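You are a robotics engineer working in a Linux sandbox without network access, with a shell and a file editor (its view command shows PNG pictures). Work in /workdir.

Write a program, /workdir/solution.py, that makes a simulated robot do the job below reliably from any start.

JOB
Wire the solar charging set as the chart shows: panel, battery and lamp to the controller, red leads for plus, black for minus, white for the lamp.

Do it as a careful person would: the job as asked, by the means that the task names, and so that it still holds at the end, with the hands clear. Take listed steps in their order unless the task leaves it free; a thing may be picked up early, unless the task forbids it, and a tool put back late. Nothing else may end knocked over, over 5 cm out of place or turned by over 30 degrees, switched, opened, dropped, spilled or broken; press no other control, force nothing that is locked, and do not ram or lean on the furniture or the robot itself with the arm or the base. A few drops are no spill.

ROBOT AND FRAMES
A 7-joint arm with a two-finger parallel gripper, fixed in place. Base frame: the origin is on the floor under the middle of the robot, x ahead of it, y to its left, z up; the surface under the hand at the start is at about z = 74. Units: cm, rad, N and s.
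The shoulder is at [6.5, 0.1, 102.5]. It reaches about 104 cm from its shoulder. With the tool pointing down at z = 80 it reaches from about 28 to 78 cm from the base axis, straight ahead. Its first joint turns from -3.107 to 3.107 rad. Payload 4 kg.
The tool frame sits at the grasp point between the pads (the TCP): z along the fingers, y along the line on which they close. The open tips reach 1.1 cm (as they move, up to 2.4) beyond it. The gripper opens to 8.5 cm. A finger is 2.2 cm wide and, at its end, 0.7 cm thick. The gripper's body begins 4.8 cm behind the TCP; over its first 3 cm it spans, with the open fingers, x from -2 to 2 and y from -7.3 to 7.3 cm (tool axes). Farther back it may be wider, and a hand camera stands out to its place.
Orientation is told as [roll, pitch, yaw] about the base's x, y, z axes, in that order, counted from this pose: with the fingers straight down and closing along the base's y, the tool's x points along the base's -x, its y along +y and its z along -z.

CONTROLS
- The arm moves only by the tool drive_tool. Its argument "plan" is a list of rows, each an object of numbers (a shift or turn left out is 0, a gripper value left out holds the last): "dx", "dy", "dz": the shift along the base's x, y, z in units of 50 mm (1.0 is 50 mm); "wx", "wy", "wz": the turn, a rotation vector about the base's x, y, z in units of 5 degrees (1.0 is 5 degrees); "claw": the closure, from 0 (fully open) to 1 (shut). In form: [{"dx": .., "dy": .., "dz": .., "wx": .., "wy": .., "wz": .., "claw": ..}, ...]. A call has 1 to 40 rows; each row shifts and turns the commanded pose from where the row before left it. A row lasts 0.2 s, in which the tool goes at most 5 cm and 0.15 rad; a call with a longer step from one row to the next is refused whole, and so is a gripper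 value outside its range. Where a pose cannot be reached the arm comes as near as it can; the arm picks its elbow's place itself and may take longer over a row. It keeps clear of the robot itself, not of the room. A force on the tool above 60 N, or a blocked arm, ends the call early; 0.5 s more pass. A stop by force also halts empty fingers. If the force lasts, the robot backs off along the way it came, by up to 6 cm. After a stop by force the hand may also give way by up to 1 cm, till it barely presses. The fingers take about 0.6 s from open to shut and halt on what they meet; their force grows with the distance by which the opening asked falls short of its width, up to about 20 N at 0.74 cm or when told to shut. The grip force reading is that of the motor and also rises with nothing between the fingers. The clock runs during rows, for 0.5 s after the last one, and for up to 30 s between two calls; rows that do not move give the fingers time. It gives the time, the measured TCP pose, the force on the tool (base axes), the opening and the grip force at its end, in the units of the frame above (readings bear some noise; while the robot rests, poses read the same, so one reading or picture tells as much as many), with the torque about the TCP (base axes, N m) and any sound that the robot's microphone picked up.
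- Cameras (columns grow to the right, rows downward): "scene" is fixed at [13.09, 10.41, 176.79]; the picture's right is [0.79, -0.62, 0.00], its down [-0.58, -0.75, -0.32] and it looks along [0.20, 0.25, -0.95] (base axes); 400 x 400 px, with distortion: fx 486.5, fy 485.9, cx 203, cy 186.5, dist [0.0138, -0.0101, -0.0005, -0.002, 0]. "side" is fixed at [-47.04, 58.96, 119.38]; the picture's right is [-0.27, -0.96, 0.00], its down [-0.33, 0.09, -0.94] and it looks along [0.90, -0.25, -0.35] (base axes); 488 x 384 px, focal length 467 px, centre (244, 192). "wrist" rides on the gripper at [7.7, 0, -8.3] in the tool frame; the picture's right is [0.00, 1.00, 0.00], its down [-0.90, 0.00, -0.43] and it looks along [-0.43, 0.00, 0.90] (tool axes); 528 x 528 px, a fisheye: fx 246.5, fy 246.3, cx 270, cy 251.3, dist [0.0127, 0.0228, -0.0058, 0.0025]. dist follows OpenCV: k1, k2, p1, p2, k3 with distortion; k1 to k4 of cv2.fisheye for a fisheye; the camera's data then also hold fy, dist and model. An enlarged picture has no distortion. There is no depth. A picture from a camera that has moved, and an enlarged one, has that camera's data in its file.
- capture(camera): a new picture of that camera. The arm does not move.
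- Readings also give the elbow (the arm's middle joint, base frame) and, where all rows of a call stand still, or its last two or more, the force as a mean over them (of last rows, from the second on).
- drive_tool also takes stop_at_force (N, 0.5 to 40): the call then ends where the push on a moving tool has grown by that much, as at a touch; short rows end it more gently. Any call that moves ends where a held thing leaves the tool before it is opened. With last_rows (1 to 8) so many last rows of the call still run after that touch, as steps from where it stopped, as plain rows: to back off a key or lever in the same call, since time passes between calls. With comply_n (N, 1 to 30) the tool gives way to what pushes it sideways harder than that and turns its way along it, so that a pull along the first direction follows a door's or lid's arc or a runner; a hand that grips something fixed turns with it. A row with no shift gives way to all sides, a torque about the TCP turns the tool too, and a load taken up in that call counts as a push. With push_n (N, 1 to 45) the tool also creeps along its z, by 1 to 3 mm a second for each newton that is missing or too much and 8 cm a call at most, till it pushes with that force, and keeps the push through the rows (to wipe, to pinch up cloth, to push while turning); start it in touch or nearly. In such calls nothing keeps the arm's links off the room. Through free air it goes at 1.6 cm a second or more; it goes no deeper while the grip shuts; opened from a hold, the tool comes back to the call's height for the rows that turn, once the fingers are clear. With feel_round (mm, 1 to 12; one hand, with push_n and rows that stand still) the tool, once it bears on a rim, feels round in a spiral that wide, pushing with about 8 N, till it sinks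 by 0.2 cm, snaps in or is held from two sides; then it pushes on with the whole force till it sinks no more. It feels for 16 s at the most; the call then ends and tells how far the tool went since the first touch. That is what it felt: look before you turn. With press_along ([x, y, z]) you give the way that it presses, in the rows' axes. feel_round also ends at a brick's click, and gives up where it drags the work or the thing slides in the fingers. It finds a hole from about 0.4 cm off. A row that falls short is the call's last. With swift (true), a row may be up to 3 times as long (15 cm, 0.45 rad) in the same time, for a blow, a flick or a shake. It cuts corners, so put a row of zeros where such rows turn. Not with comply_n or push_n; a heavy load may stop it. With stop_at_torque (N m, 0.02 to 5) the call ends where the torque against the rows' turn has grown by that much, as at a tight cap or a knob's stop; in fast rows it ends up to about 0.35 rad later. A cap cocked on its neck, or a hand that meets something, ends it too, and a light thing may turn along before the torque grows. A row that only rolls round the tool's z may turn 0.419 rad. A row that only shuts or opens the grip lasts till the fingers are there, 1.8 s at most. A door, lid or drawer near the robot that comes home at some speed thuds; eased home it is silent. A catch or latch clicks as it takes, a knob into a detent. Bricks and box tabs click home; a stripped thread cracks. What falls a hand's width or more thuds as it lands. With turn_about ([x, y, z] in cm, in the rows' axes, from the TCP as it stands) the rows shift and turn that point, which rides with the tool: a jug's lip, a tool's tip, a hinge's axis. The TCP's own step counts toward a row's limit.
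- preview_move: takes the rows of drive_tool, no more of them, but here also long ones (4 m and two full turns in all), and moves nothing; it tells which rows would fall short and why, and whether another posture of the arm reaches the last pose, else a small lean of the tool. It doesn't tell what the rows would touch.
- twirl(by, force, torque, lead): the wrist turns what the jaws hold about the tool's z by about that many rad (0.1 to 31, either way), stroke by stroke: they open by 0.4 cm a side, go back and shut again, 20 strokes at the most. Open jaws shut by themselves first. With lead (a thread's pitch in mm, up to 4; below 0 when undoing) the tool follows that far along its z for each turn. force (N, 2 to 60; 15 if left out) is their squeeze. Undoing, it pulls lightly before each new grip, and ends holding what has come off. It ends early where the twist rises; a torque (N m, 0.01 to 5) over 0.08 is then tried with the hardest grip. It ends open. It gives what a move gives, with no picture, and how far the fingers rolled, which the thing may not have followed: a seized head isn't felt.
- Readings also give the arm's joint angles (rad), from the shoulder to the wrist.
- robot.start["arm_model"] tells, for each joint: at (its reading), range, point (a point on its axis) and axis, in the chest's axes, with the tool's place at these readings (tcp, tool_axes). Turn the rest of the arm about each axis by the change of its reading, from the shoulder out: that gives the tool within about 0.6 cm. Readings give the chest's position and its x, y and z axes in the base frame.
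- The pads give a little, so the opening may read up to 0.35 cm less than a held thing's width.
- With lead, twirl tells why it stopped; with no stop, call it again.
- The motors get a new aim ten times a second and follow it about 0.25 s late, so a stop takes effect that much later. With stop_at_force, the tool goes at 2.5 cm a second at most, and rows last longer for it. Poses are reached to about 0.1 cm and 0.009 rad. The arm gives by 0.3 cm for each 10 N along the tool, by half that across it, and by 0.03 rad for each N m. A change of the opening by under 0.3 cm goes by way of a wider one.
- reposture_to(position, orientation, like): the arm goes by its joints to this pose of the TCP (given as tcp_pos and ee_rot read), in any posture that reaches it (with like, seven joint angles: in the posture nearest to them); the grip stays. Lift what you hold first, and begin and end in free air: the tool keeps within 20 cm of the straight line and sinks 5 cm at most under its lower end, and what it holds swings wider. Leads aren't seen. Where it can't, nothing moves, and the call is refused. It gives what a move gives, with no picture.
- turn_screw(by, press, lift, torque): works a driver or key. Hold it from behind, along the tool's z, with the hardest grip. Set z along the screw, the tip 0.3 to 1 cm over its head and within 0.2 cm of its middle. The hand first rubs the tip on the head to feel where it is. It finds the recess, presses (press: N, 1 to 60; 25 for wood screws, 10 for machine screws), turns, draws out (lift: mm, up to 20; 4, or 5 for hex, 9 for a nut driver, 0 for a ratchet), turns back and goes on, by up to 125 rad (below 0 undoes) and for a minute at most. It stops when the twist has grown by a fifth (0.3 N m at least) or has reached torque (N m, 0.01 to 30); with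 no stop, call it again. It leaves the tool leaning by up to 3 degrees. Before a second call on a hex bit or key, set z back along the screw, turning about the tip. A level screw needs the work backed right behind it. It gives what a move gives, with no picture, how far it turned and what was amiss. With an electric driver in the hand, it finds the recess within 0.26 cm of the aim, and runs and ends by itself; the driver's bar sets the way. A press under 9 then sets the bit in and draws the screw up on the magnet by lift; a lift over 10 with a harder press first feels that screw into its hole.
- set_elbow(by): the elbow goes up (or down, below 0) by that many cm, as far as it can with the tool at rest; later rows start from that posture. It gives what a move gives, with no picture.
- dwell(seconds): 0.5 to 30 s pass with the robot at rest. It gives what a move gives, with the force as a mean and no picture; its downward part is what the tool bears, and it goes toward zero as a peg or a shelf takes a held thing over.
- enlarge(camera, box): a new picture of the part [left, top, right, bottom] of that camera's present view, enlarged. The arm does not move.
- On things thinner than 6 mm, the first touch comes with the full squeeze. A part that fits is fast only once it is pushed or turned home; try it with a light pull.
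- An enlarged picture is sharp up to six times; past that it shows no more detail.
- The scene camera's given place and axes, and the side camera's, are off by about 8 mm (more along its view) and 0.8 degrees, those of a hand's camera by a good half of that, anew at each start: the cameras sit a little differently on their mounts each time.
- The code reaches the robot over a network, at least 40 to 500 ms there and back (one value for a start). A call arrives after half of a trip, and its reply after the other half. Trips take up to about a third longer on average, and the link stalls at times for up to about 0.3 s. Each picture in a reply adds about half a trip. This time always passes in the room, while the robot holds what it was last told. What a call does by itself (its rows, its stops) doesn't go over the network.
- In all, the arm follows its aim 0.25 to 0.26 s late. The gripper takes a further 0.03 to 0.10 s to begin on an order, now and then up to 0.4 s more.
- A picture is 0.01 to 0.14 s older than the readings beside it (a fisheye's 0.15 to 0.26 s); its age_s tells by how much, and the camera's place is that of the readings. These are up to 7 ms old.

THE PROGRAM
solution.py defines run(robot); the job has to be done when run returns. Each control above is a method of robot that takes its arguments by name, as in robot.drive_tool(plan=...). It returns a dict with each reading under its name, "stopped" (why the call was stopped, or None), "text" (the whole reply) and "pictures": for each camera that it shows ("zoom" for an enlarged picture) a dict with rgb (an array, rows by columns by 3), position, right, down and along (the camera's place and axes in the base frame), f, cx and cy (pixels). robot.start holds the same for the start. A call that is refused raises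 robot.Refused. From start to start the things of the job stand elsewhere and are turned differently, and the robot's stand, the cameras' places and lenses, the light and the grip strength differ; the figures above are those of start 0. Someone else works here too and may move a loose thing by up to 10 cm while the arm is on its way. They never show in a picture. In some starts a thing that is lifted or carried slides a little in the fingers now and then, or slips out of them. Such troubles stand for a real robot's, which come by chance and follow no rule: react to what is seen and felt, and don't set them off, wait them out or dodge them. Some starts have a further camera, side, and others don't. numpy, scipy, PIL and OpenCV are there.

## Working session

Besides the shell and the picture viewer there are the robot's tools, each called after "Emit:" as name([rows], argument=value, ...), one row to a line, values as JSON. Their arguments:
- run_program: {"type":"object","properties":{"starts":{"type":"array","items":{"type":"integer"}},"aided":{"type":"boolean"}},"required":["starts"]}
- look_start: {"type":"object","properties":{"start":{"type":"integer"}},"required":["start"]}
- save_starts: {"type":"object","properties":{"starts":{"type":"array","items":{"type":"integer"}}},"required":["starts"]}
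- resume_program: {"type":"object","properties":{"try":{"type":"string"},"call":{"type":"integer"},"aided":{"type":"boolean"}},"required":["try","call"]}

Start 0 reads:
time_s: 0.0
tcp_pos: [0.65, 37.61, 107.28]
ee_rot: [0.0, 0.0, 0.0]
contact_force: [-1.6, -0.3, -0.2]
wrist_torque: [-0.03, 0.04, 0.0]
opening: 8.54
grip_force: 0.0
joint angles: [1.681, 0.169, -0.033, 1.585, 0.005, 1.386, 1.426]
elbow: [5.82, 7.23, 144.19]
chest position: [0.0, -0.0, 102.47]
chest axes: [[1.0, 0.0, 0.0], [0.0, 1.0, 0.0], [0.0, 0.0, 1.0]]
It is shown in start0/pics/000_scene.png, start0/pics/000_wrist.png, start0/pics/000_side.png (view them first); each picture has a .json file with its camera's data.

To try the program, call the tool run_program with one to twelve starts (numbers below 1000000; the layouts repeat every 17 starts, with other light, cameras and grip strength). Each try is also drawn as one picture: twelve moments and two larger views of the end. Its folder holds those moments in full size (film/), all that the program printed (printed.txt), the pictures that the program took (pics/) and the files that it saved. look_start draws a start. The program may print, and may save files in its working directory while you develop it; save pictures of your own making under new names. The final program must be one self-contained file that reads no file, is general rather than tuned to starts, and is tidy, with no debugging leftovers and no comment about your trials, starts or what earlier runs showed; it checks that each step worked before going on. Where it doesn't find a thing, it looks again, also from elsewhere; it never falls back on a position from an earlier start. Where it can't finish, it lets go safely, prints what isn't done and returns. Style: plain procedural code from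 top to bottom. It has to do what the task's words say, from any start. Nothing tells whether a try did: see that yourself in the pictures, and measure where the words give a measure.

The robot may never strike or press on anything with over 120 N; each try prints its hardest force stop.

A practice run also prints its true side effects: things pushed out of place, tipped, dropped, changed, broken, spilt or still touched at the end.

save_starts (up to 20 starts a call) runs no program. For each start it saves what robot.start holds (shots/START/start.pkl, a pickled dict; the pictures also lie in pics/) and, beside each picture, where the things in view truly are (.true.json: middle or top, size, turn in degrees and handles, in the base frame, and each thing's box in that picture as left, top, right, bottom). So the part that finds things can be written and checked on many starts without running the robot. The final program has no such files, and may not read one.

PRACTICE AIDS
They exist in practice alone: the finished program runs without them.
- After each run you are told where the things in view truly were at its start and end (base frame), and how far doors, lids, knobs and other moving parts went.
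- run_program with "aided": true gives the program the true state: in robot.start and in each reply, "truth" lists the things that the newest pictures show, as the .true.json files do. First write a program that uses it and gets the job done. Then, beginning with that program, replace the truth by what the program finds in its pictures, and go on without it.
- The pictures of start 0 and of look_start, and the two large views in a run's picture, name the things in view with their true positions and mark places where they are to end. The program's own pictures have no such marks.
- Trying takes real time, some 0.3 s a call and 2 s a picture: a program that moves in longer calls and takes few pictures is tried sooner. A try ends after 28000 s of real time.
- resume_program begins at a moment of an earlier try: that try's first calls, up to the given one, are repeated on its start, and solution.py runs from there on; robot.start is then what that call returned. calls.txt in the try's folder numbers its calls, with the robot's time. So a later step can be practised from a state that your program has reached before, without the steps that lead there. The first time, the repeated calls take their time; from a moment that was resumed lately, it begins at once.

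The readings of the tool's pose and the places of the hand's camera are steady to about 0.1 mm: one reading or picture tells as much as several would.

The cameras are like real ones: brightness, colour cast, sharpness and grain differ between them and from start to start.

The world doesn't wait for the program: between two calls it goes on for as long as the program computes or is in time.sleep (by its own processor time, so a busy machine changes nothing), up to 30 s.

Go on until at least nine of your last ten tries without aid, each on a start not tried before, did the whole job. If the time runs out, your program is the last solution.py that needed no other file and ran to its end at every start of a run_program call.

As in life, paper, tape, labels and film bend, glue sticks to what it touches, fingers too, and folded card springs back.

```bash
cd /workdir; ls -laR . | head -50; cat start0/pics/*.json; nproc; free -g; python3 -c "import cv2, numpy, scipy, sys; print(cv2.__version__, numpy.__version__, scipy.__version__, sys.version)"
```

```text
.:
total 16
drwxr-xr-x  4 agent agent 4096 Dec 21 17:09 .
drwxr-xr-x 22 root  root  4096 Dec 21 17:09 ..
drwxr-xr-x  2 agent agent 4096 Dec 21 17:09 pics
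drwxr-xr-x  3 agent agent 4096 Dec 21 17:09 start0

./pics:
total 8
drwxr-xr-x 2 agent agent 4096 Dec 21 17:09 .
drwxr-xr-x 4 agent agent 4096 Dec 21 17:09 ..

./start0:
total 12
drwxr-xr-x 3 agent agent 4096 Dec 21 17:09 .
drwxr-xr-x 4 agent agent 4096 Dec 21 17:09 ..
drwxr-xr-x 2 agent agent 4096 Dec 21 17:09 pics

./start0/pics:
total 880
drwxr-xr-x 2 agent agent   4096 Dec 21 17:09 .
drwxr-xr-x 3 agent agent   4096 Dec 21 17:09 ..
-rw-r--r-- 1 agent agent    275 Jan  1  1970 000_scene.json
-rw-r--r-- 1 agent agent 238593 Jan  1  1970 000_scene.png
-rw-r--r-- 1 agent agent    197 Jan  1  1970 000_side.json
-rw-r--r-- 1 agent agent 261277 Jan  1  1970 000_side.png
-rw-r--r-- 1 agent agent    269 Jan  1  1970 000_wrist.json
-rw-r--r-- 1 agent agent 375850 Jan  1  1970 000_wrist.png
{"position": [13.09, 10.41, 176.79], "right": [0.7869, -0.6171, 0.0], "down": [-0.5847, -0.7456, -0.3196], "along": [0.1972, 0.2515, -0.9476], "f": 486.5, "cx": 203.0, "cy": 186.5, "fy": 485.9, "dist": [0.0138, -0.0101, -0.0005, -0.002, 0], "model": "radial", "age_s": 0.089}{"position": [-47.04, 58.96, 119.38], "right": [-0.2691, -0.9631, 0.0], "down": [-0.3328, 0.093, -0.9384], "along": [0.9038, -0.2525, -0.3456], "f": 467.0, "cx": 244.0, "cy": 192.0, "age_s": 0.052}{"position": [-7.09, 37.56, 115.54], "right": [-0.0006, 1.0, 0.0003], "down": [0.9032, 0.0004, 0.4291], "along": [0.4291, 0.0005, -0.9032], "f": 246.5, "cx": 270.0, "cy": 251.3, "fy": 246.3, "dist": [0.0127, 0.0228, -0.0058, 0.0025], "model": "fisheye", "age_s": 0.216}2
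               total        used        free      shared  buff/cache   available
Mem:               3           0           3           0           0           3
Swap:              0           0           0
4.12.0 2.3.5 1.16.1 3.13.15 (main, Aug  5 2026, 12:25:43) [GCC 15.3.0]
```

View /workdir/start0/pics/000_scene.png

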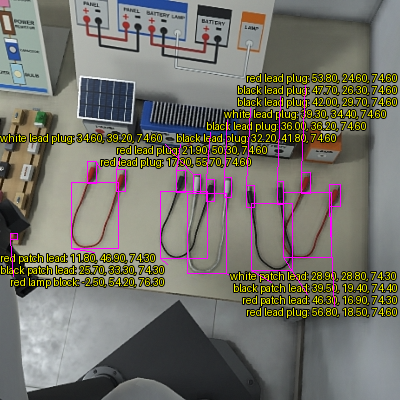

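View /workdir/start0/pics/000_wrist.png

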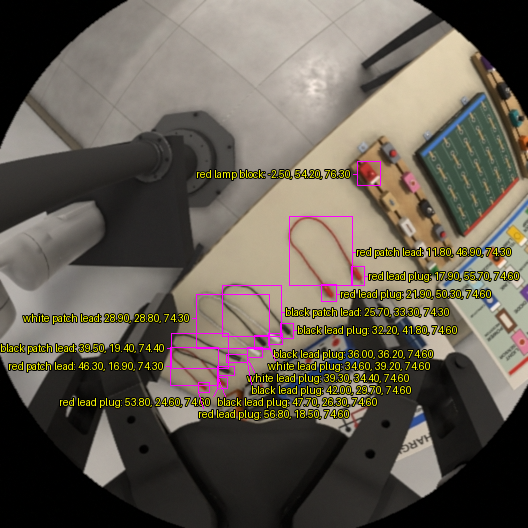

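View /workdir/start0/pics/000_side.png

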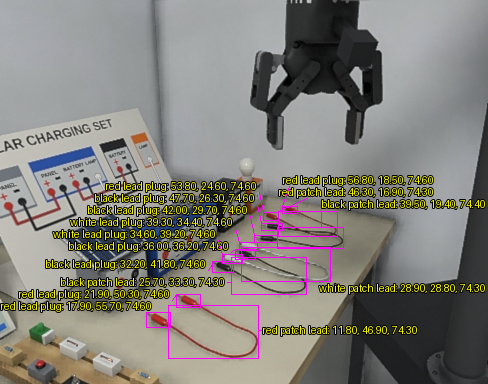

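Emit:
save_starts(starts=[0,1,2,3,4,5,6,7,8,9,10,11,12,13,14,15,16])

```text
shots/0: start.pkl, pics/000_scene.true.json, pics/000_wrist.true.json, pics/000_side.true.json
shots/1: start.pkl, pics/000_scene.true.json, pics/000_wrist.true.json, pics/000_side.true.json
shots/2: start.pkl, pics/000_scene.true.json, pics/000_wrist.true.json, pics/000_side.true.json
shots/3: start.pkl, pics/000_scene.true.json, pics/000_wrist.true.json, pics/000_side.true.json
shots/4: start.pkl, pics/000_scene.true.json, pics/000_wrist.true.json, pics/000_side.true.json
shots/5: start.pkl, pics/000_scene.true.json, pics/000_wrist.true.json, pics/000_side.true.json
shots/6: start.pkl, pics/000_scene.true.json, pics/000_wrist.true.json, pics/000_side.true.json
shots/7: start.pkl, pics/000_scene.true.json, pics/000_wrist.true.json, pics/000_side.true.json
shots/8: start.pkl, pics/000_scene.true.json, pics/000_wrist.true.json, pics/000_side.true.json
shots/9: start.pkl, pics/000_scene.true.json, pics/000_wrist.true.json, pics/000_side.true.json
shots/10: start.pkl, pics/000_scene.true.json, pics/000_wrist.true.json, pics/000_side.true.json
shots/11: start.pkl, pics/000_scene.true.json, pics/000_wrist.true.json, pics/000_side.true.json
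shots/12: start.pkl, pics/000_scene.true.json, pics/000_wrist.true.json, pics/000_side.true.json
shots/13: start.pkl, pics/000_scene.true.json, pics/000_wrist.true.json, pics/000_side.true.json
shots/14: start.pkl, pics/000_scene.true.json, pics/000_wrist.true.json, pics/000_side.true.json
shots/15: start.pkl, pics/000_scene.true.json, pics/000_wrist.true.json, pics/000_side.true.json
shots/16: start.pkl, pics/000_scene.true.json, pics/000_wrist.true.json, pics/000_side.true.json
```

```bash
cd /workdir; ls shots/0 shots/0/pics; python3 -c "
import pickle, json
d=pickle.load(open('shots/0/start.pkl','rb'))
for k,v in d.items():
    if k=='pictures':
        for c,p in v.items(): print(c,{a:(b if a!='rgb' else b.shape) for a,b in p.items()})
    else: print(k,':',v)
"; python3 -c "
import json
for t in json.load(open('shots/0/pics/000_scene.true.json')): print(t)"
```

```text
shots/0:
pics
start.pkl

shots/0/pics:
000_scene.json
000_scene.png
000_scene.true.json
000_side.json
000_side.png
000_side.true.json
000_wrist.json
000_wrist.png
000_wrist.true.json
stopped : None
text : time_s: 0.0
tcp_pos: [0.65, 37.61, 107.28]
ee_rot: [0.0, 0.0, 0.0]
contact_force: [-1.6, -0.3, -0.2]
wrist_torque: [-0.03, 0.04, 0.0]
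opening: 8.54
grip_force: 0.0
joint angles: [1.681, 0.169, -0.033, 1.585, 0.005, 1.386, 1.426]
elbow: [5.82, 7.23, 144.19]
chest position: [0.0, -0.0, 102.47]
chest axes: [[1.0, 0.0, 0.0], [0.0, 1.0, 0.0], [0.0, 0.0, 1.0]]
time_s : 0.0
tcp_pos : [0.65, 37.61, 107.28]
ee_rot : [0.0, 0.0, 0.0]
contact_force : [-1.6, -0.3, -0.2]
wrist_torque : [-0.03, 0.04, 0.0]
opening : 8.54
grip_force : 0.0
joint angles : [1.681, 0.169, -0.033, 1.585, 0.005, 1.386, 1.426]
elbow : [5.82, 7.23, 144.19]
chest position : [0.0, -0.0, 102.47]
chest axes : [[1.0, 0.0, 0.0], [0.0, 1.0, 0.0], [0.0, 0.0, 1.0]]
scene {'position': array([ 13.09,  10.41, 176.79]), 'right': array([ 0.7869, -0.6171,  0.    ]), 'down': array([-0.5847, -0.7456, -0.3196]), 'along': array([ 0.1972,  0.2515, -0.9476]), 'f': 486.5, 'cx': 203.0, 'cy': 186.5, 'fy': 485.9, 'dist': array([ 0.0138, -0.0101, -0.0005, -0.002 ,  0.    ]), 'model': 'radial', 'age_s': 0.089, 'rgb': (400, 400, 3)}
wrist {'position': array([ -7.09,  37.56, 115.54]), 'right': array([-6.e-04,  1.e+00,  3.e-04]), 'down': array([9.032e-01, 4.000e-04, 4.291e-01]), 'along': array([ 4.291e-01,  5.000e-04, -9.032e-01]), 'f': 246.5, 'cx': 270.0, 'cy': 251.3, 'fy': 246.3, 'dist': array([ 0.0127,  0.0228, -0.0058,  0.0025]), 'model': 'fisheye', 'age_s': 0.216, 'rgb': (528, 528, 3)}
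side {'position': array([-47.04,  58.96, 119.38]), 'right': array([-0.2691, -0.9631,  0.    ]), 'down': array([-0.3328,  0.093 , -0.9384]), 'along': array([ 0.9038, -0.2525, -0.3456]), 'f': 467.0, 'cx': 244.0, 'cy': 192.0, 'age_s': 0.052, 'rgb': (384, 488, 3)}
arm_model : {'at': [1.68093, 0.16965, -0.03403, 1.58441, 0.00576, 1.38666, 1.42628], 'range': [[-3.05433, 3.05433], [-2.19911, 2.19911], [-3.05433, 3.05433], [0.03491, 2.53073], [-3.05433, 3.05433], [-2.04204, 2.04204], [-3.05433, 3.05433]], 'point': [[6.0, 0.0, -12.84], [6.53, 0.06, 0.0], [6.78, 3.66, 20.74], [5.76, 7.1, 41.48], [2.17, 27.29, 37.68], [0.65, 37.59, 35.75], [0.63, 37.61, 19.0]], 'axis': [[0.0, 0.0, 1.0], [-0.9939, -0.11, 0.0], [0.0186, -0.1679, -0.9856], [-0.9897, -0.1432, 0.0057], [0.1418, -0.973, 0.1823], [-0.9895, -0.1442, 0.0], [0.0001, -0.0008, 1.0]], 'slides': [False, False, False, False, False, False, False], 'tcp': [0.63, 37.62, 4.8], 'tool_axes': [[-1.0, -0.0002, 0.0001], [-0.0002, 1.0, 0.0008], [-0.0001, 0.0008, -1.0]]}
time_s
things
```

```bash
cd /workdir; mkdir -p view; python3 -c "
import pickle, numpy as np, cv2
ims=[]
for s in range(17):
    d=pickle.load(open(f'shots/{s}/start.pkl','rb'))
    p=d['pictures']
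    print(s, list(p), d['tcp_pos'], d['ee_rot'], p['scene']['position'], p['scene']['along'], p['scene']['f'], p['scene']['rgb'].shape, p['wrist']['rgb'].shape,p['wrist']['f'], p['wrist'].get('model'))
    im=cv2.resize(p['scene']['rgb'],(600,600),interpolation=cv2.INTER_CUBIC)
    cv2.putText(im,str(s),(5,25),0,1,(255,255,0),2)
    ims.append(im)
ims.append(np.zeros_like(ims[0]))
for k in range(3):
    a=np.vstack([np.hstack(ims[k*6:k*6+3]),np.hstack(ims[k*6+3:k*6+6])])
    cv2.imwrite(f'view/sc{k}.png',a[...,::-1])
"
```

```text
0 ['scene', 'wrist', 'side'] [0.65, 37.61, 107.28] [0.0, 0.0, 0.0] [ 13.09  10.41 176.79] [ 0.1972  0.2515 -0.9476] 486.5 (400, 400, 3) (528, 528, 3) 246.5 fisheye
1 ['scene', 'wrist', 'side'] [25.54, 38.16, 106.16] [0.0, 0.0, 0.0] [ 39.6   14.8  173.17] [-0.047   0.2515 -0.9667] 421.4 (400, 400, 3) (528, 528, 3) 246.5 fisheye
2 ['scene', 'wrist', 'side'] [4.68, 37.32, 113.26] [0.0, 0.0, 0.0] [-37.09  30.64 134.31] [ 0.835   0.0717 -0.5455] 559.0 (400, 400, 3) (528, 528, 3) 246.5 fisheye
3 ['scene', 'wrist', 'side'] [47.39, -12.75, 104.41] [0.0, 0.0, 0.0] [ 35.92   0.99 174.72] [ 0.1175  0.2853 -0.9512] 509.3 (400, 400, 3) (528, 528, 3) 246.5 fisheye
4 ['scene', 'wrist', 'side'] [45.7, 4.93, 110.06] [0.0, 0.0, 0.0] [ 29.51  27.87 175.89] [ 0.1136  0.0966 -0.9888] 464.8 (400, 400, 3) (528, 528, 3) 246.5 fisheye
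5 ['scene', 'wrist', 'side'] [35.84, 28.81, 109.15] [0.0, 0.0, 0.0] [ 43.24  18.22 177.73] [-0.0804  0.2429 -0.9667] 428.0 (400, 400, 3) (528, 528, 3) 246.5 fisheye
6 ['scene', 'wrist', 'side'] [42.7, 17.09, 105.0] [0.0, 0.0, 0.0] [-12.31  47.8  107.87] [ 0.6822 -0.6941 -0.2297] 535.5 (400, 400, 3) (528, 528, 3) 246.5 fisheye
7 ['scene', 'wrist', 'side'] [12.56, 44.7, 106.01] [0.0, 0.0, 0.0] [-25.47  68.51 122.09] [ 0.8124 -0.4394 -0.3834] 479.4 (400, 400, 3) (528, 528, 3) 246.5 fisheye
8 ['scene', 'wrist', 'side'] [23.68, -29.23, 108.44] [0.0, 0.0, 0.0] [ 19.3  -21.14 172.72] [ 0.3172  0.1894 -0.9293] 510.1 (400, 400, 3) (528, 528, 3) 246.5 fisheye
9 ['scene', 'wrist', 'side'] [20.26, 41.26, 105.05] [0.0, 0.0, 0.0] [ 32.74  11.73 176.29] [-0.0542  0.2967 -0.9534] 452.9 (400, 400, 3) (528, 528, 3) 246.5 fisheye
10 ['scene', 'wrist', 'side'] [35.46, 28.22, 105.66] [0.0, 0.0, 0.0] [-26.26  28.16 141.33] [ 0.7798  0.0867 -0.62  ] 491.1 (400, 400, 3) (528, 528, 3) 246.5 fisheye
11 ['scene', 'wrist', 'side'] [42.16, 23.6, 112.62] [0.0, 0.0, 0.0] [  8.82  23.09 176.51] [ 0.1842  0.1681 -0.9684] 478.8 (400, 400, 3) (528, 528, 3) 246.5 fisheye
12 ['scene', 'wrist', 'side'] [39.64, 23.33, 111.7] [0.0, 0.0, 0.0] [-19.48  38.17 156.23] [ 0.6336 -0.1175 -0.7647] 503.6 (400, 400, 3) (528, 528, 3) 246.5 fisheye
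13 ['scene', 'wrist', 'side'] [15.84, 43.17, 107.76] [0.0, 0.0, 0.0] [-28.13  67.94 127.83] [ 0.784  -0.3876 -0.485 ] 480.5 (400, 400, 3) (528, 528, 3) 246.5 fisheye
14 ['scene', 'wrist', 'side'] [43.17, 15.88, 104.84] [0.0, 0.0, 0.0] [ 21.12  30.82 172.79] [ 0.2558  0.     -0.9667] 409.3 (400, 400, 3) (528, 528, 3) 246.5 fisheye
15 ['scene', 'wrist', 'side'] [43.01, 33.18, 108.28] [0.0, 0.0, 0.0] [  7.92  38.06 170.8 ] [ 0.2635 -0.0778 -0.9615] 395.2 (400, 400, 3) (528, 528, 3) 246.5 fisheye
16 ['scene', 'wrist', 'side'] [18.55, 38.23, 111.43] [0.0, 0.0, 0.0] [-19.92  72.86 126.62] [ 0.752  -0.4526 -0.4792] 405.2 (400, 400, 3) (528, 528, 3) 246.5 fisheye
```

View /workdir/view/sc0.png

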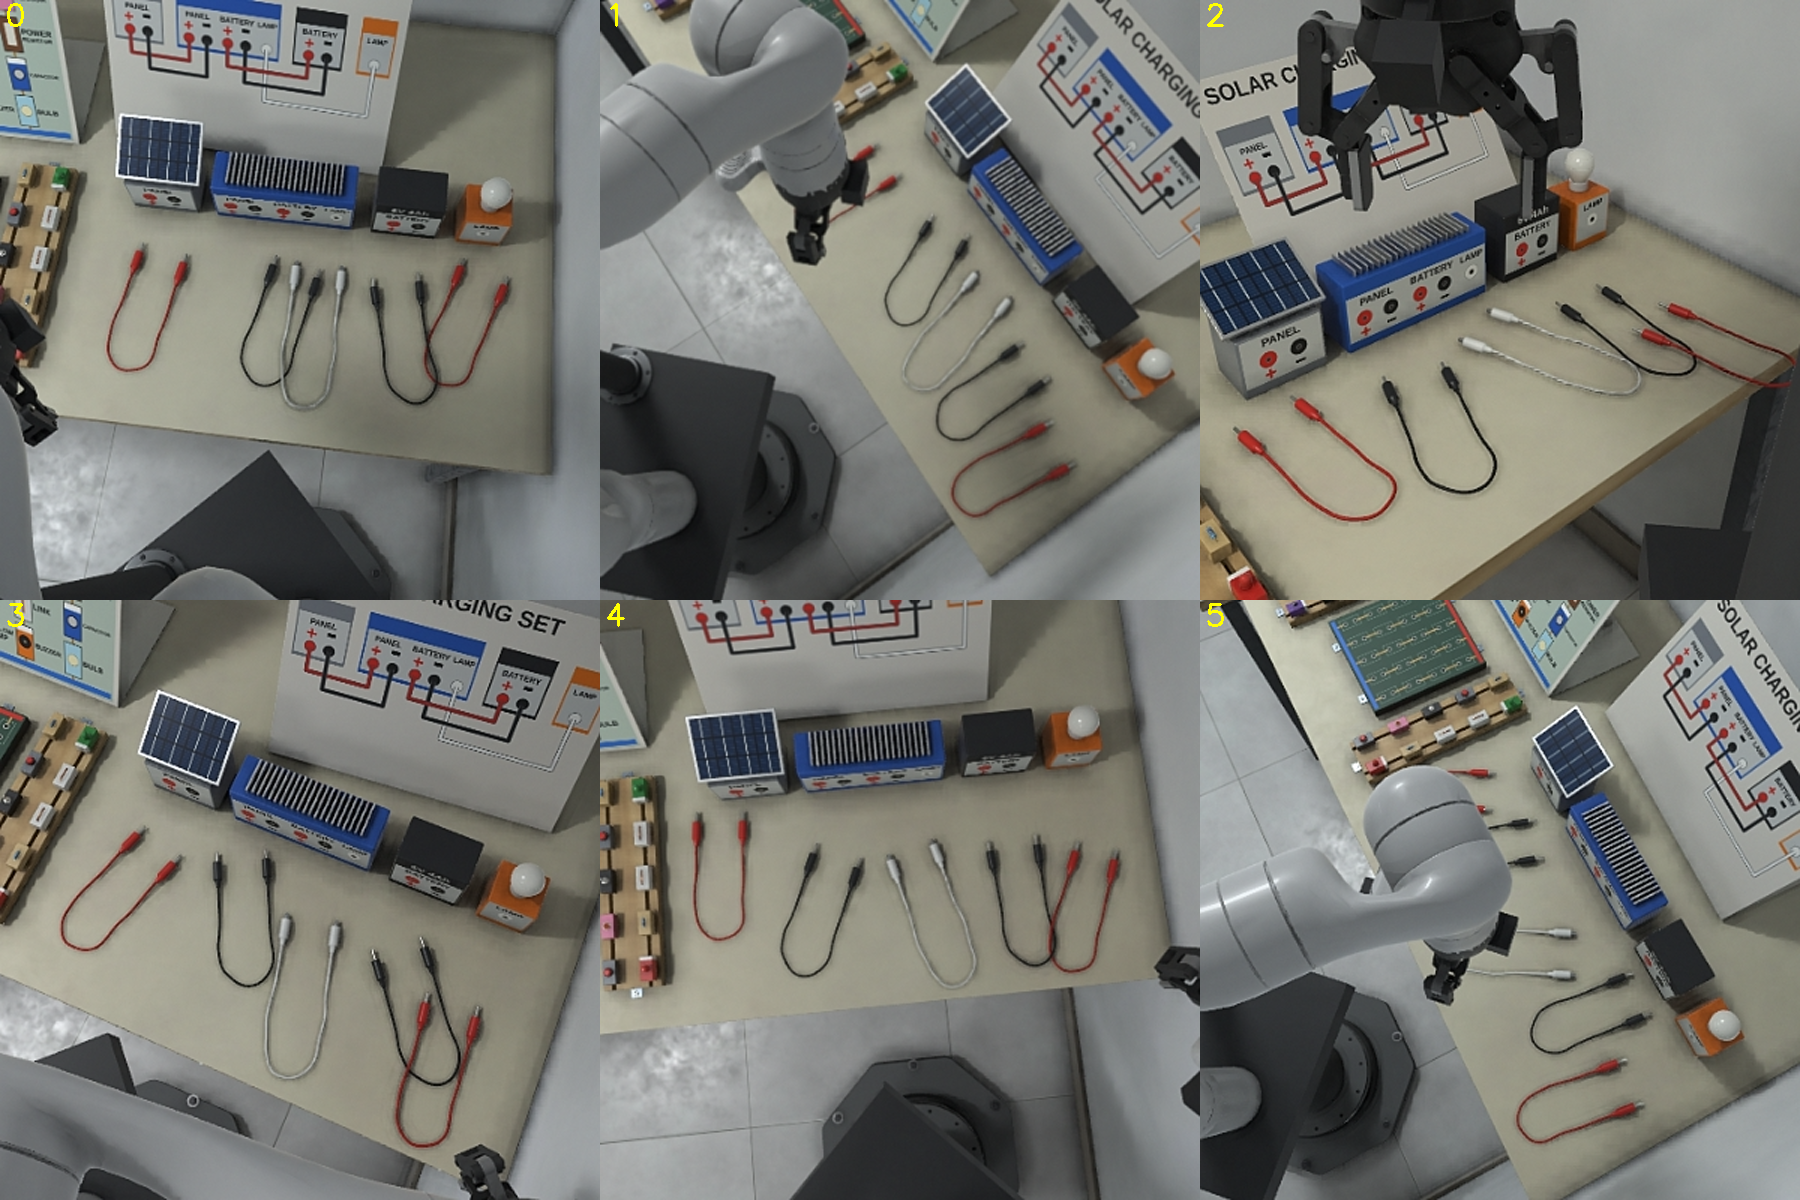

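View /workdir/view/sc1.png

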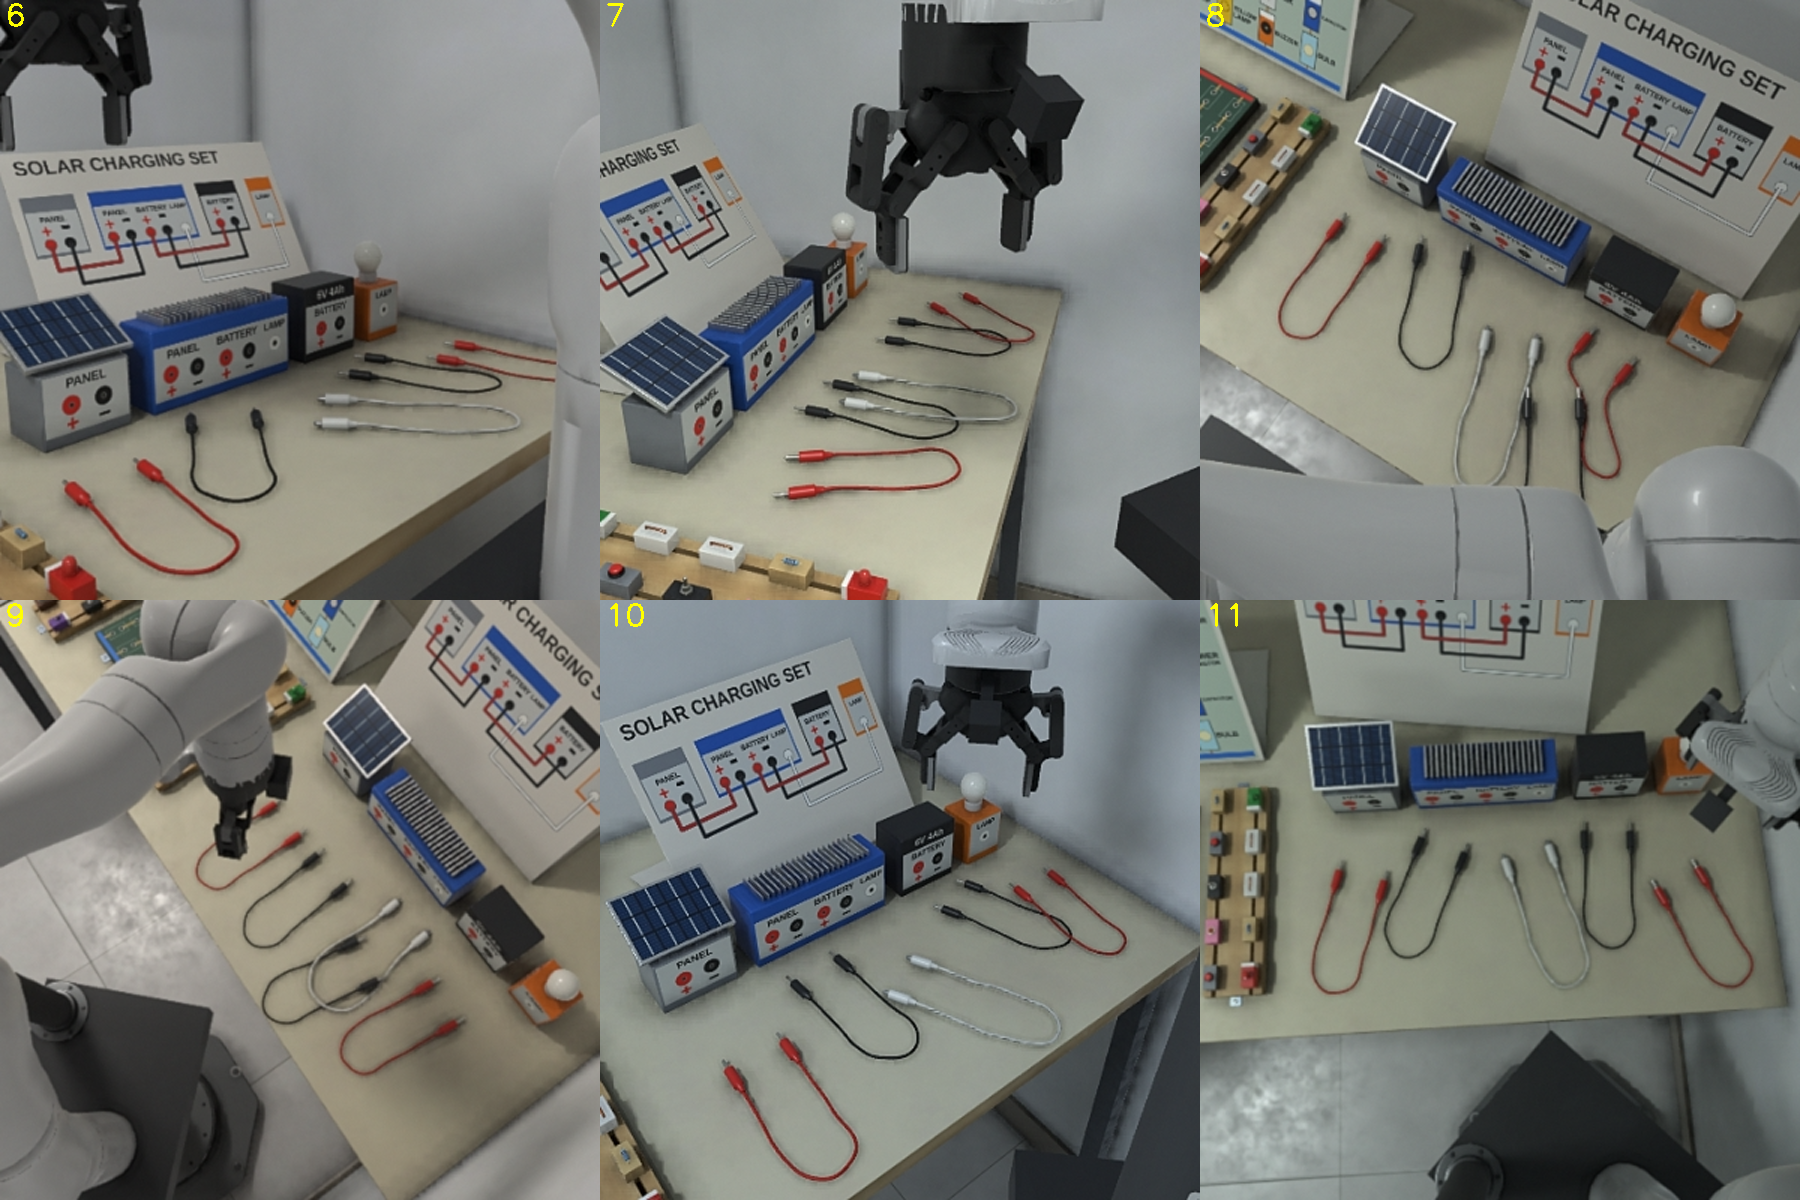

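View /workdir/view/sc2.png

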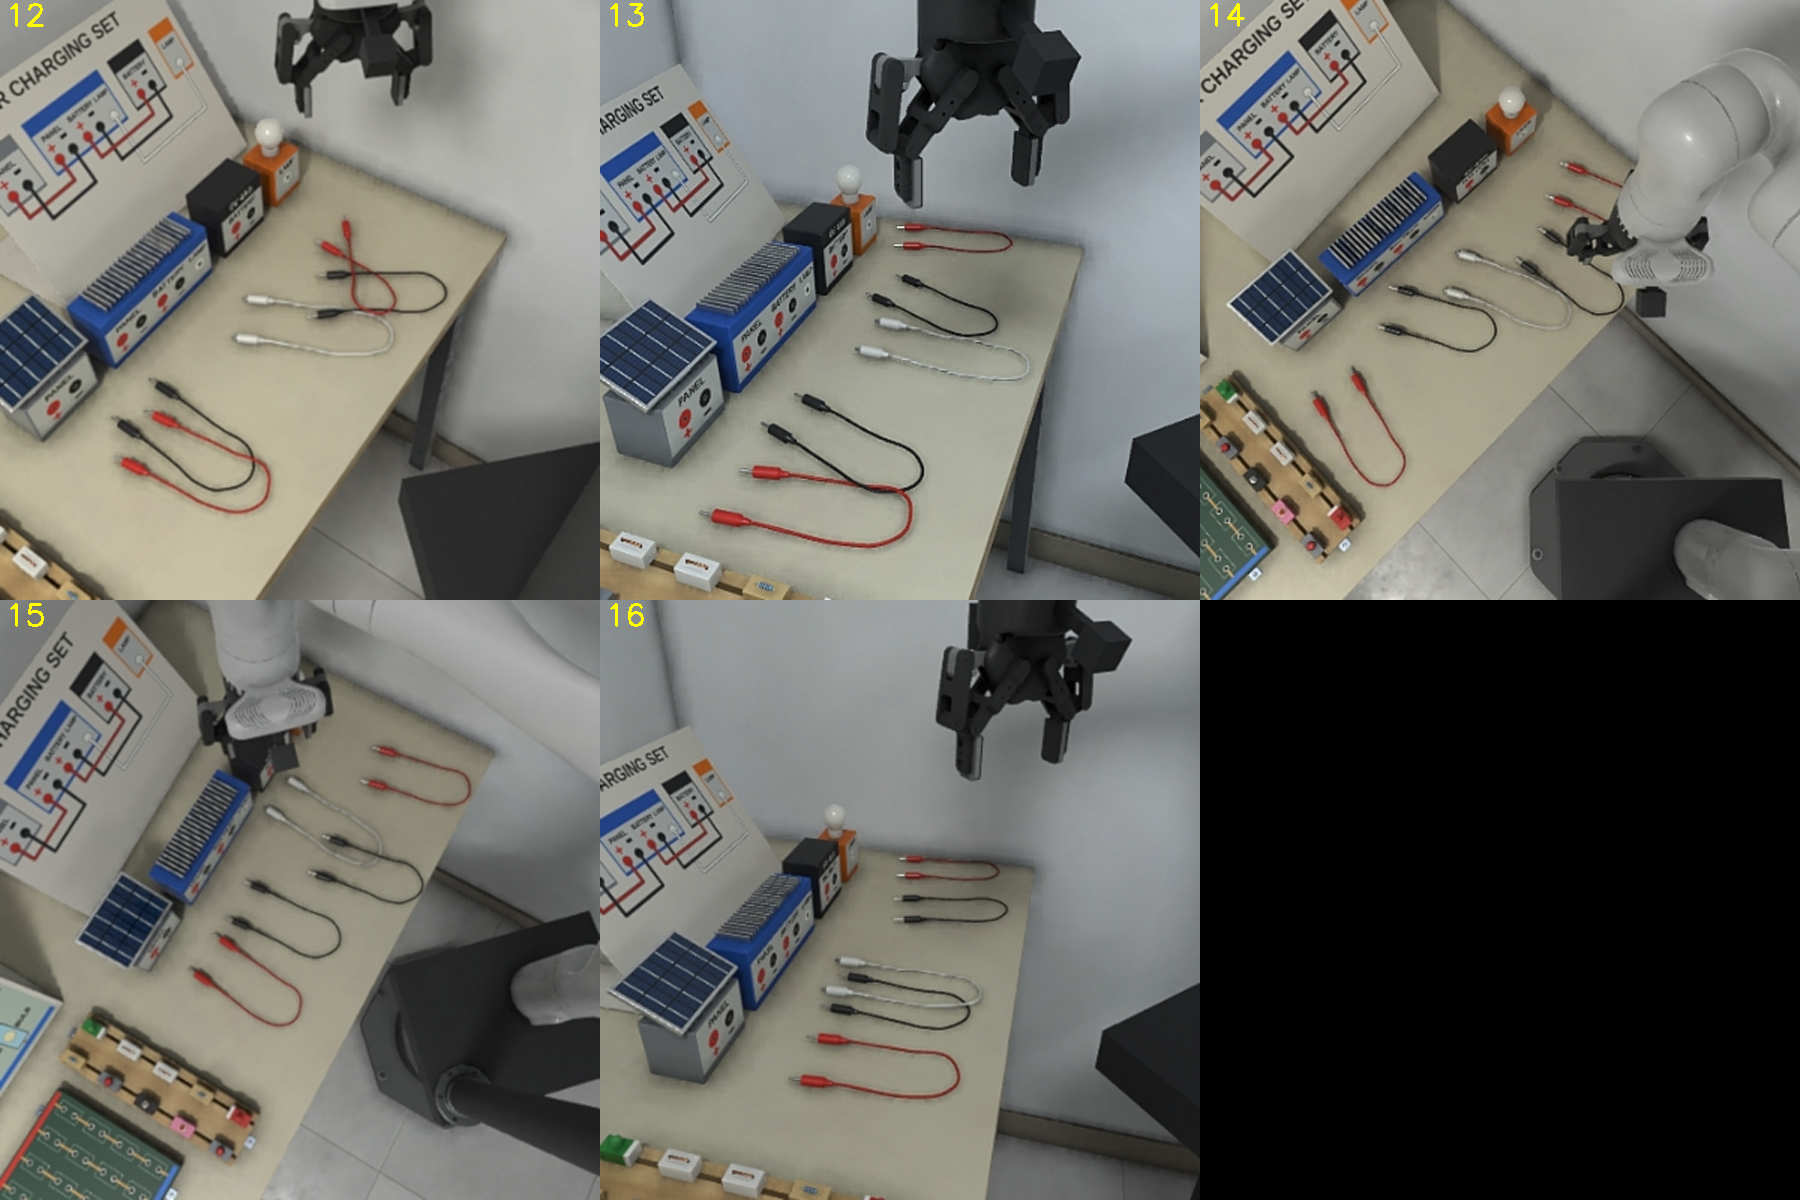

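```bash
cd /workdir; python3 -c "
import json
for t in json.load(open('shots/0/pics/000_scene.true.json'))['things']: print(t)
names=set()
for s in range(17):
  for c in ['scene','wrist','side']:
    for t in json.load(open(f'shots/{s}/pics/000_{c}.true.json'))['things']: names.add(t['name'] if 'name' in t else str(list(t)))
print(names)
"
```

```text
{'name': 'red patch lead', 'centre': [11.8, 46.9, 74.3], 'corners': [[9.1, 41.7, 74.2], [19.9, 48.8, 74.6], [15.9, 54.2, 74.6], [6.3, 45.5, 74.2]], 'top_z': 74.6, 'box': [71, 182, 118, 248]}
{'name': 'red lead plug', 'centre': [17.9, 55.7, 74.6], 'size': [1.2, 1.2, 5.2], 'yaw': -53.0, 'tilt': 90, 'foot_top_z': [74.0, 75.2], 'box': [87, 161, 96, 183]}
{'name': 'red lead plug', 'centre': [21.9, 50.3, 74.6], 'size': [1.2, 1.2, 5.2], 'yaw': -53.0, 'tilt': 90, 'foot_top_z': [74.0, 75.2], 'box': [116, 169, 125, 191]}
{'name': 'black patch lead', 'centre': [25.7, 33.3, 74.3], 'corners': [[22.4, 28.4, 74.2], [33.9, 34.8, 74.6], [30.1, 40.4, 74.6], [20.3, 32.4, 74.2]], 'top_z': 74.6, 'box': [160, 191, 207, 258]}
{'name': 'black lead plug', 'centre': [32.2, 41.8, 74.6], 'size': [1.2, 1.2, 5.2], 'yaw': -56.0, 'tilt': 90, 'foot_top_z': [74.0, 75.2], 'box': [176, 170, 185, 192]}
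{'name': 'black lead plug', 'centre': [36.0, 36.2, 74.6], 'size': [1.2, 1.2, 5.2], 'yaw': -56.0, 'tilt': 90, 'foot_top_z': [74.0, 75.2], 'box': [206, 179, 214, 201]}
{'name': 'white patch lead', 'centre': [28.9, 28.8, 74.3], 'corners': [[22.4, 25.0, 74.5], [25.6, 22.4, 74.2], [37.8, 32.9, 74.6], [33.0, 37.7, 74.6]], 'top_z': 74.6, 'box': [187, 193, 226, 273]}
{'name': 'white lead plug', 'centre': [34.6, 39.2, 74.6], 'size': [1.2, 1.2, 4.6], 'yaw': -45.0, 'tilt': 90, 'foot_top_z': [73.9, 75.3], 'box': [193, 174, 200, 193]}
{'name': 'white lead plug', 'centre': [39.3, 34.4, 74.6], 'size': [1.2, 1.2, 4.6], 'yaw': -45.0, 'tilt': 90, 'foot_top_z': [73.9, 75.3], 'box': [224, 177, 231, 197]}
{'name': 'black patch lead', 'centre': [39.5, 19.4, 74.4], 'corners': [[35.2, 15.5, 74.2], [38.6, 13.4, 74.4], [46.2, 24.3, 74.6], [40.7, 27.6, 74.6]], 'top_z': 74.6, 'box': [251, 203, 292, 270]}
{'name': 'black lead plug', 'centre': [42.0, 29.7, 74.6], 'size': [1.2, 1.2, 5.2], 'yaw': -31.0, 'tilt': 90, 'foot_top_z': [74.0, 75.3], 'box': [246, 185, 254, 207]}
{'name': 'black lead plug', 'centre': [47.7, 26.3, 74.6], 'size': [1.2, 1.2, 5.2], 'yaw': -35.0, 'tilt': 90, 'foot_top_z': [73.9, 75.3], 'box': [277, 181, 283, 204]}
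{'name': 'red patch lead', 'centre': [46.3, 16.9, 74.3], 'corners': [[42.7, 12.2, 74.2], [54.6, 17.3, 74.6], [51.6, 23.4, 74.6], [40.6, 16.4, 74.2]], 'top_z': 74.6, 'box': [283, 192, 331, 257]}
{'name': 'red lead plug', 'centre': [53.8, 24.6, 74.6], 'size': [1.2, 1.2, 5.2], 'yaw': -62.0, 'tilt': 90, 'foot_top_z': [74.0, 75.2], 'box': [301, 172, 310, 193]}
{'name': 'red lead plug', 'centre': [56.8, 18.5, 74.6], 'size': [1.2, 1.2, 5.2], 'yaw': -63.0, 'tilt': 90, 'foot_top_z': [74.0, 75.2], 'box': [329, 184, 340, 206]}
{'name': 'red lamp block', 'centre': [-2.5, 54.2, 76.3], 'size': [1.8, 3.4, 4.2], 'yaw': -45.0, 'tilt': 0, 'foot_top_z': [74.2, 78.4], 'box': [10, 233, 17, 239]}
{'red patch lead', 'red lead plug', 'wiring chart', 'white patch lead', 'white lead plug', 'link block', 'black lead plug', 'red lamp block', 'black patch lead'}
```

```bash
cd /workdir; mkdir -p dev; cat > dev/geo.py <<'EOF'
import numpy as np, cv2
from scipy.spatial.transform import Rotation as Rot
R0 = np.diag([-1.0, 1.0, -1.0])
def axes(p): return np.array([p['right'], p['down'], p['along']], float).T
def rays(p, uv):
    uv = np.asarray(uv, float).reshape(-1, 1, 2)
    K = np.array([[p['f'], 0, p['cx']], [0, p.get('fy', p['f']), p['cy']], [0, 0, 1.0]])
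    if p.get('model') == 'fisheye':
        xy = cv2.fisheye.undistortPoints(uv, K, np.asarray(p['dist'], float)).reshape(-1, 2)
    elif p.get('dist') is not None:
        xy = cv2.undistortPoints(uv, K, np.asarray(p['dist'], float)).reshape(-1, 2)
    else:
        xy = (uv.reshape(-1, 2) - [p['cx'], p['cy']]) / [K[0, 0], K[1, 1]]
    d = np.c_[xy, np.ones(len(xy))] @ axes(p).T
    return d / np.linalg.norm(d, axis=1, keepdims=True)
def project(p, X):
    c = (np.asarray(X, float).reshape(-1, 3) - p['position']) @ axes(p)
    fy = p.get('fy', p['f'])
    if p.get('model') == 'fisheye':
        r = np.hypot(c[:, 0], c[:, 1]) + 1e-12
        t = np.arctan2(r, c[:, 2]); k = p['dist']
        s = t * (1 + k[0]*t**2 + k[1]*t**4 + k[2]*t**6 + k[3]*t**8) / r
        x, y = c[:, 0]*s, c[:, 1]*s
    else:
        x, y = c[:, 0]/c[:, 2], c[:, 1]/c[:, 2]
        if p.get('dist') is not None:
            k1, k2, p1, p2, k3 = p['dist']; r2 = x*x + y*y
            g = 1 + k1*r2 + k2*r2**2 + k3*r2**3
            x, y = x*g + 2*p1*x*y + p2*(r2 + 2*x*x), y*g + p1*(r2 + 2*y*y) + 2*p2*x*y
    return np.c_[p['cx'] + p['f']*x, p['cy'] + fy*y]
def on_z(p, uv, z):
    d = rays(p, uv); o = np.asarray(p['position'])
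    return o + d * ((z - o[2]) / d[:, 2:3])
EOF
python3 -c "
import sys; sys.path.insert(0,'dev')
from geo import *
import pickle, json
d=pickle.load(open('shots/0/start.pkl','rb')); p=d['pictures']['scene']
print(on_z(p,np.array([[215,212],[352,228],[130,208],[505,246]])/1.5,74))
for s in range(17):
  for c in ['scene','side','wrist']:
    T=json.load(open(f'shots/{s}/pics/000_{c}.true.json'))['things']
    if c=='scene': print(s,[ (t['name'][0],t['centre'],t['yaw']) for t in T if 'plug' in t['name']])
    for t in T:
      if 'chart' in t['name']: print(c,t)
"
```

```text
[[30.45936745 54.79062931 74.        ]
 [45.31400371 39.77838115 74.        ]
 [20.59888919 63.35613013 74.        ]
 [61.63986923 23.23057129 74.        ]]
0 [('r', [17.9, 55.7, 74.6], -53.0), ('r', [21.9, 50.3, 74.6], -53.0), ('b', [32.2, 41.8, 74.6], -56.0), ('b', [36.0, 36.2, 74.6], -56.0), ('w', [34.6, 39.2, 74.6], -45.0), ('w', [39.3, 34.4, 74.6], -45.0), ('b', [42.0, 29.7, 74.6], -31.0), ('b', [47.7, 26.3, 74.6], -35.0), ('r', [53.8, 24.6, 74.6], -62.0), ('r', [56.8, 18.5, 74.6], -63.0)]
1 [('r', [24.0, 61.5, 74.6], -44.0), ('r', [28.9, 56.8, 74.6], -44.0), ('b', [36.4, 49.9, 74.6], -19.0), ('b', [42.8, 47.7, 74.6], -19.0), ('w', [45.1, 42.1, 74.6], -29.0), ('w', [51.0, 38.8, 74.6], -29.0), ('b', [53.3, 32.0, 74.6], -45.0), ('b', [58.1, 27.3, 74.6], -45.0), ('r', [59.1, 20.8, 74.6], -52.0), ('r', [63.3, 15.4, 74.6], -52.0)]
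2 [('r', [23.1, 60.9, 74.6], -39.0), ('r', [28.4, 56.6, 74.6], -39.0), ('b', [31.9, 48.3, 74.6], -63.0), ('b', [35.0, 42.2, 74.6], -63.0), ('w', [40.9, 40.0, 74.6], -24.0), ('w', [47.1, 37.2, 74.6], -24.0), ('b', [48.7, 29.1, 74.6], -48.0), ('b', [53.2, 24.0, 74.6], -49.0), ('r', [44.6, 19.3, 74.6], -32.0), ('r', [50.3, 15.6, 74.6], -32.0)]
3 [('r', [27.6, 45.8, 74.6], -61.0), ('r', [30.9, 39.8, 74.6], -61.0), ('b', [37.1, 37.2, 74.6], -18.0), ('b', [43.6, 35.1, 74.6], -18.0), ('w', [42.6, 25.9, 74.6], -31.0), ('w', [48.5, 22.4, 74.6], -31.0), ('b', [52.2, 16.3, 74.6], -7.0), ('b', [58.9, 15.5, 74.6], -7.0), ('r', [55.5, 8.8, 74.6], -37.0), ('r', [60.8, 4.7, 74.6], -40.0)]
4 [('r', [27.3, 66.6, 74.6], -49.0), ('r', [31.8, 61.5, 74.6], -49.0), ('b', [34.6, 50.5, 74.6], -69.0), ('b', [37.0, 44.2, 74.6], -69.0), ('w', [41.2, 40.4, 74.6], -31.0), ('w', [47.1, 36.9, 74.6], -31.0), ('b', [51.6, 30.2, 74.6], -40.0), ('b', [56.7, 25.5, 74.6], -43.0), ('r', [59.3, 20.8, 74.6], -69.0), ('r', [61.9, 15.6, 74.6], -64.0)]
5 [('r', [25.3, 62.9, 74.6], -76.0), ('r', [26.9, 56.2, 74.6], -76.0), ('b', [34.8, 56.2, 74.6], -63.0), ('b', [37.9, 50.2, 74.6], -63.0), ('w', [46.8, 40.0, 74.6], -75.0), ('w', [48.6, 33.4, 74.6], -75.0), ('b', [57.5, 35.6, 74.6], -50.0), ('b', [61.9, 30.3, 74.6], -50.0), ('r', [59.8, 22.4, 74.6], -53.0), ('r', [64.0, 16.9, 74.6], -53.0)]
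6 [('r', [45.6, 16.5, 74.6], -97.0), ('r', [44.8, 9.7, 74.6], -97.0), ('b', [50.3, 0.4, 74.6], -127.0), ('b', [46.2, -5.1, 74.6], -127.0), ('w', [39.2, -9.6, 74.6], -50.0), ('w', [43.6, -14.8, 74.6], -50.0), ('b', [47.1, -22.5, 74.6], -66.0), ('b', [49.8, -28.8, 74.6], -66.0), ('r', [42.6, -34.6, 74.6], -75.0), ('r', [44.3, -41.2, 74.6], -75.0)]
7 [('r', [31.3, 50.5, 74.6], -16.0), ('r', [36.6, 47.5, 74.6], -20.0), ('b', [44.7, 43.7, 74.6], -45.0), ('b', [48.9, 38.4, 74.6], -47.0), ('w', [43.9, 38.5, 74.6], -43.0), ('w', [49.3, 34.3, 74.6], -39.0), ('b', [57.2, 26.9, 74.6], -43.0), ('b', [62.1, 22.3, 74.6], -44.0), ('r', [64.4, 15.4, 74.6], -81.0), ('r', [65.4, 8.6, 74.6], -81.0)]
8 [('r', [46.5, 23.2, 74.6], -89.0), ('r', [46.6, 16.4, 74.6], -89.0), ('b', [49.4, 11.1, 74.6], -68.0), ('b', [52.0, 4.8, 74.6], -68.0), ('w', [43.1, -3.8, 74.6], -70.0), ('w', [45.5, -10.2, 74.6], -70.0), ('b', [38.3, -13.3, 74.6], -60.0), ('b', [41.8, -19.1, 74.6], -59.0), ('r', [50.1, -15.4, 74.6], -99.0), ('r', [49.1, -22.1, 74.6], -99.0)]
9 [('r', [19.1, 55.5, 74.6], -43.0), ('r', [24.0, 50.8, 74.6], -43.0), ('b', [27.6, 47.8, 74.6], -39.0), ('b', [32.8, 43.5, 74.6], -39.0), ('w', [41.1, 42.0, 74.6], -40.0), ('w', [46.3, 37.6, 74.6], -40.0), ('b', [36.0, 35.1, 74.6], -55.0), ('b', [39.9, 29.6, 74.6], -55.0), ('r', [48.2, 30.6, 74.6], -51.0), ('r', [52.4, 25.3, 74.6], -51.0)]
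10 [('r', [21.3, 52.4, 74.6], -48.0), ('r', [25.9, 47.4, 74.6], -48.0), ('b', [35.2, 48.3, 74.6], -41.0), ('b', [40.3, 43.8, 74.6], -41.0), ('w', [35.1, 35.7, 74.6], -18.0), ('w', [41.6, 33.6, 74.6], -18.0), ('b', [52.1, 30.7, 74.6], -24.0), ('b', [58.4, 27.8, 74.6], -25.0), ('r', [57.7, 20.6, 74.6], -51.0), ('r', [62.2, 15.5, 74.6], -53.0)]
11 [('r', [12.1, 59.3, 74.6], -61.0), ('r', [15.4, 53.3, 74.6], -61.0), ('b', [23.8, 53.8, 74.6], -68.0), ('b', [26.3, 47.5, 74.6], -68.0), ('w', [29.7, 41.6, 74.6], -30.0), ('w', [35.6, 38.2, 74.6], -30.0), ('b', [40.8, 36.2, 74.6], -49.0), ('b', [45.2, 31.0, 74.6], -49.0), ('r', [41.4, 22.3, 74.6], -21.0), ('r', [47.8, 19.9, 74.6], -21.0)]
12 [('r', [24.1, 52.8, 74.6], -38.0), ('r', [29.7, 48.8, 74.6], -38.0), ('b', [29.4, 53.2, 74.6], -46.0), ('b', [34.0, 48.2, 74.6], -46.0), ('w', [39.6, 36.6, 74.6], -19.0), ('w', [46.0, 34.3, 74.6], -18.0), ('b', [41.7, 25.6, 74.6], -1.0), ('b', [48.3, 22.9, 74.6], -8.0), ('r', [53.6, 22.5, 74.7], 135.0), ('r', [57.2, 19.0, 74.6], 84.0)]
13 [('r', [23.9, 63.5, 74.6], -39.0), ('r', [28.0, 58.6, 74.6], -33.0), ('b', [33.1, 55.7, 74.6], -63.0), ('b', [36.4, 50.8, 74.6], -60.0), ('w', [42.4, 41.0, 74.6], -44.0), ('w', [47.3, 36.2, 74.6], -44.0), ('b', [53.5, 35.1, 74.6], -63.0), ('b', [56.7, 29.0, 74.6], -63.0), ('r', [66.6, 24.3, 74.6], -27.0), ('r', [72.6, 21.2, 74.6], -27.0)]
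14 [('r', [28.1, 59.0, 74.6], -56.0), ('r', [31.8, 53.3, 74.6], -56.0), ('b', [40.0, 48.2, 74.6], -15.0), ('b', [46.6, 46.4, 74.6], -15.0), ('w', [46.1, 37.9, 74.6], -17.0), ('w', [52.5, 35.9, 74.6], -17.0), ('b', [50.6, 25.9, 74.6], -37.0), ('b', [56.1, 21.9, 74.6], -37.0), ('r', [62.5, 20.0, 74.6], -23.0), ('r', [68.8, 17.4, 74.6], -23.0)]
15 [('r', [23.0, 51.9, 74.6], -50.0), ('r', [27.4, 46.7, 74.6], -50.0), ('b', [29.9, 43.8, 74.6], -41.0), ('b', [35.1, 39.4, 74.6], -41.0), ('w', [47.0, 33.2, 74.6], -49.0), ('w', [51.5, 28.0, 74.6], -49.0), ('b', [33.9, 28.4, 74.6], -36.0), ('b', [39.4, 24.4, 74.6], -37.0), ('r', [47.6, 14.7, 74.6], -33.0), ('r', [53.3, 11.1, 74.6], -33.0)]
scene {'name': 'wiring chart', 'centre': [59.4, 60.1, 87.3], 'size': [42.0, 19.3, 26.5], 'yaw': -42.0, 'tilt': 0, 'foot_top_z': [74.0, 100.5], 'box': [-14, -17, 134, 211]}
side {'name': 'wiring chart', 'centre': [59.4, 60.1, 87.3], 'size': [42.0, 19.3, 26.5], 'yaw': -42.0, 'tilt': 0, 'foot_top_z': [74.0, 100.5], 'box': [13, 122, 175, 283]}
wrist {'name': 'wiring chart', 'centre': [59.4, 60.1, 87.3], 'size': [42.0, 19.3, 26.5], 'yaw': -42.0, 'tilt': 0, 'foot_top_z': [74.0, 100.5], 'box': [292, 160, 560, 436]}
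16 [('r', [26.9, 56.5, 74.6], -39.0), ('r', [32.2, 52.2, 74.6], -39.0), ('b', [36.4, 48.5, 74.6], -45.0), ('b', [41.2, 43.7, 74.6], -45.0), ('w', [39.9, 47.2, 74.6], -42.0), ('w', [45.0, 42.7, 74.6], -42.0), ('b', [50.4, 29.2, 74.6], -29.0), ('b', [56.4, 26.0, 74.6], -29.0), ('r', [63.3, 21.3, 74.6], -33.0), ('r', [69.0, 17.6, 74.6], -33.0)]
```

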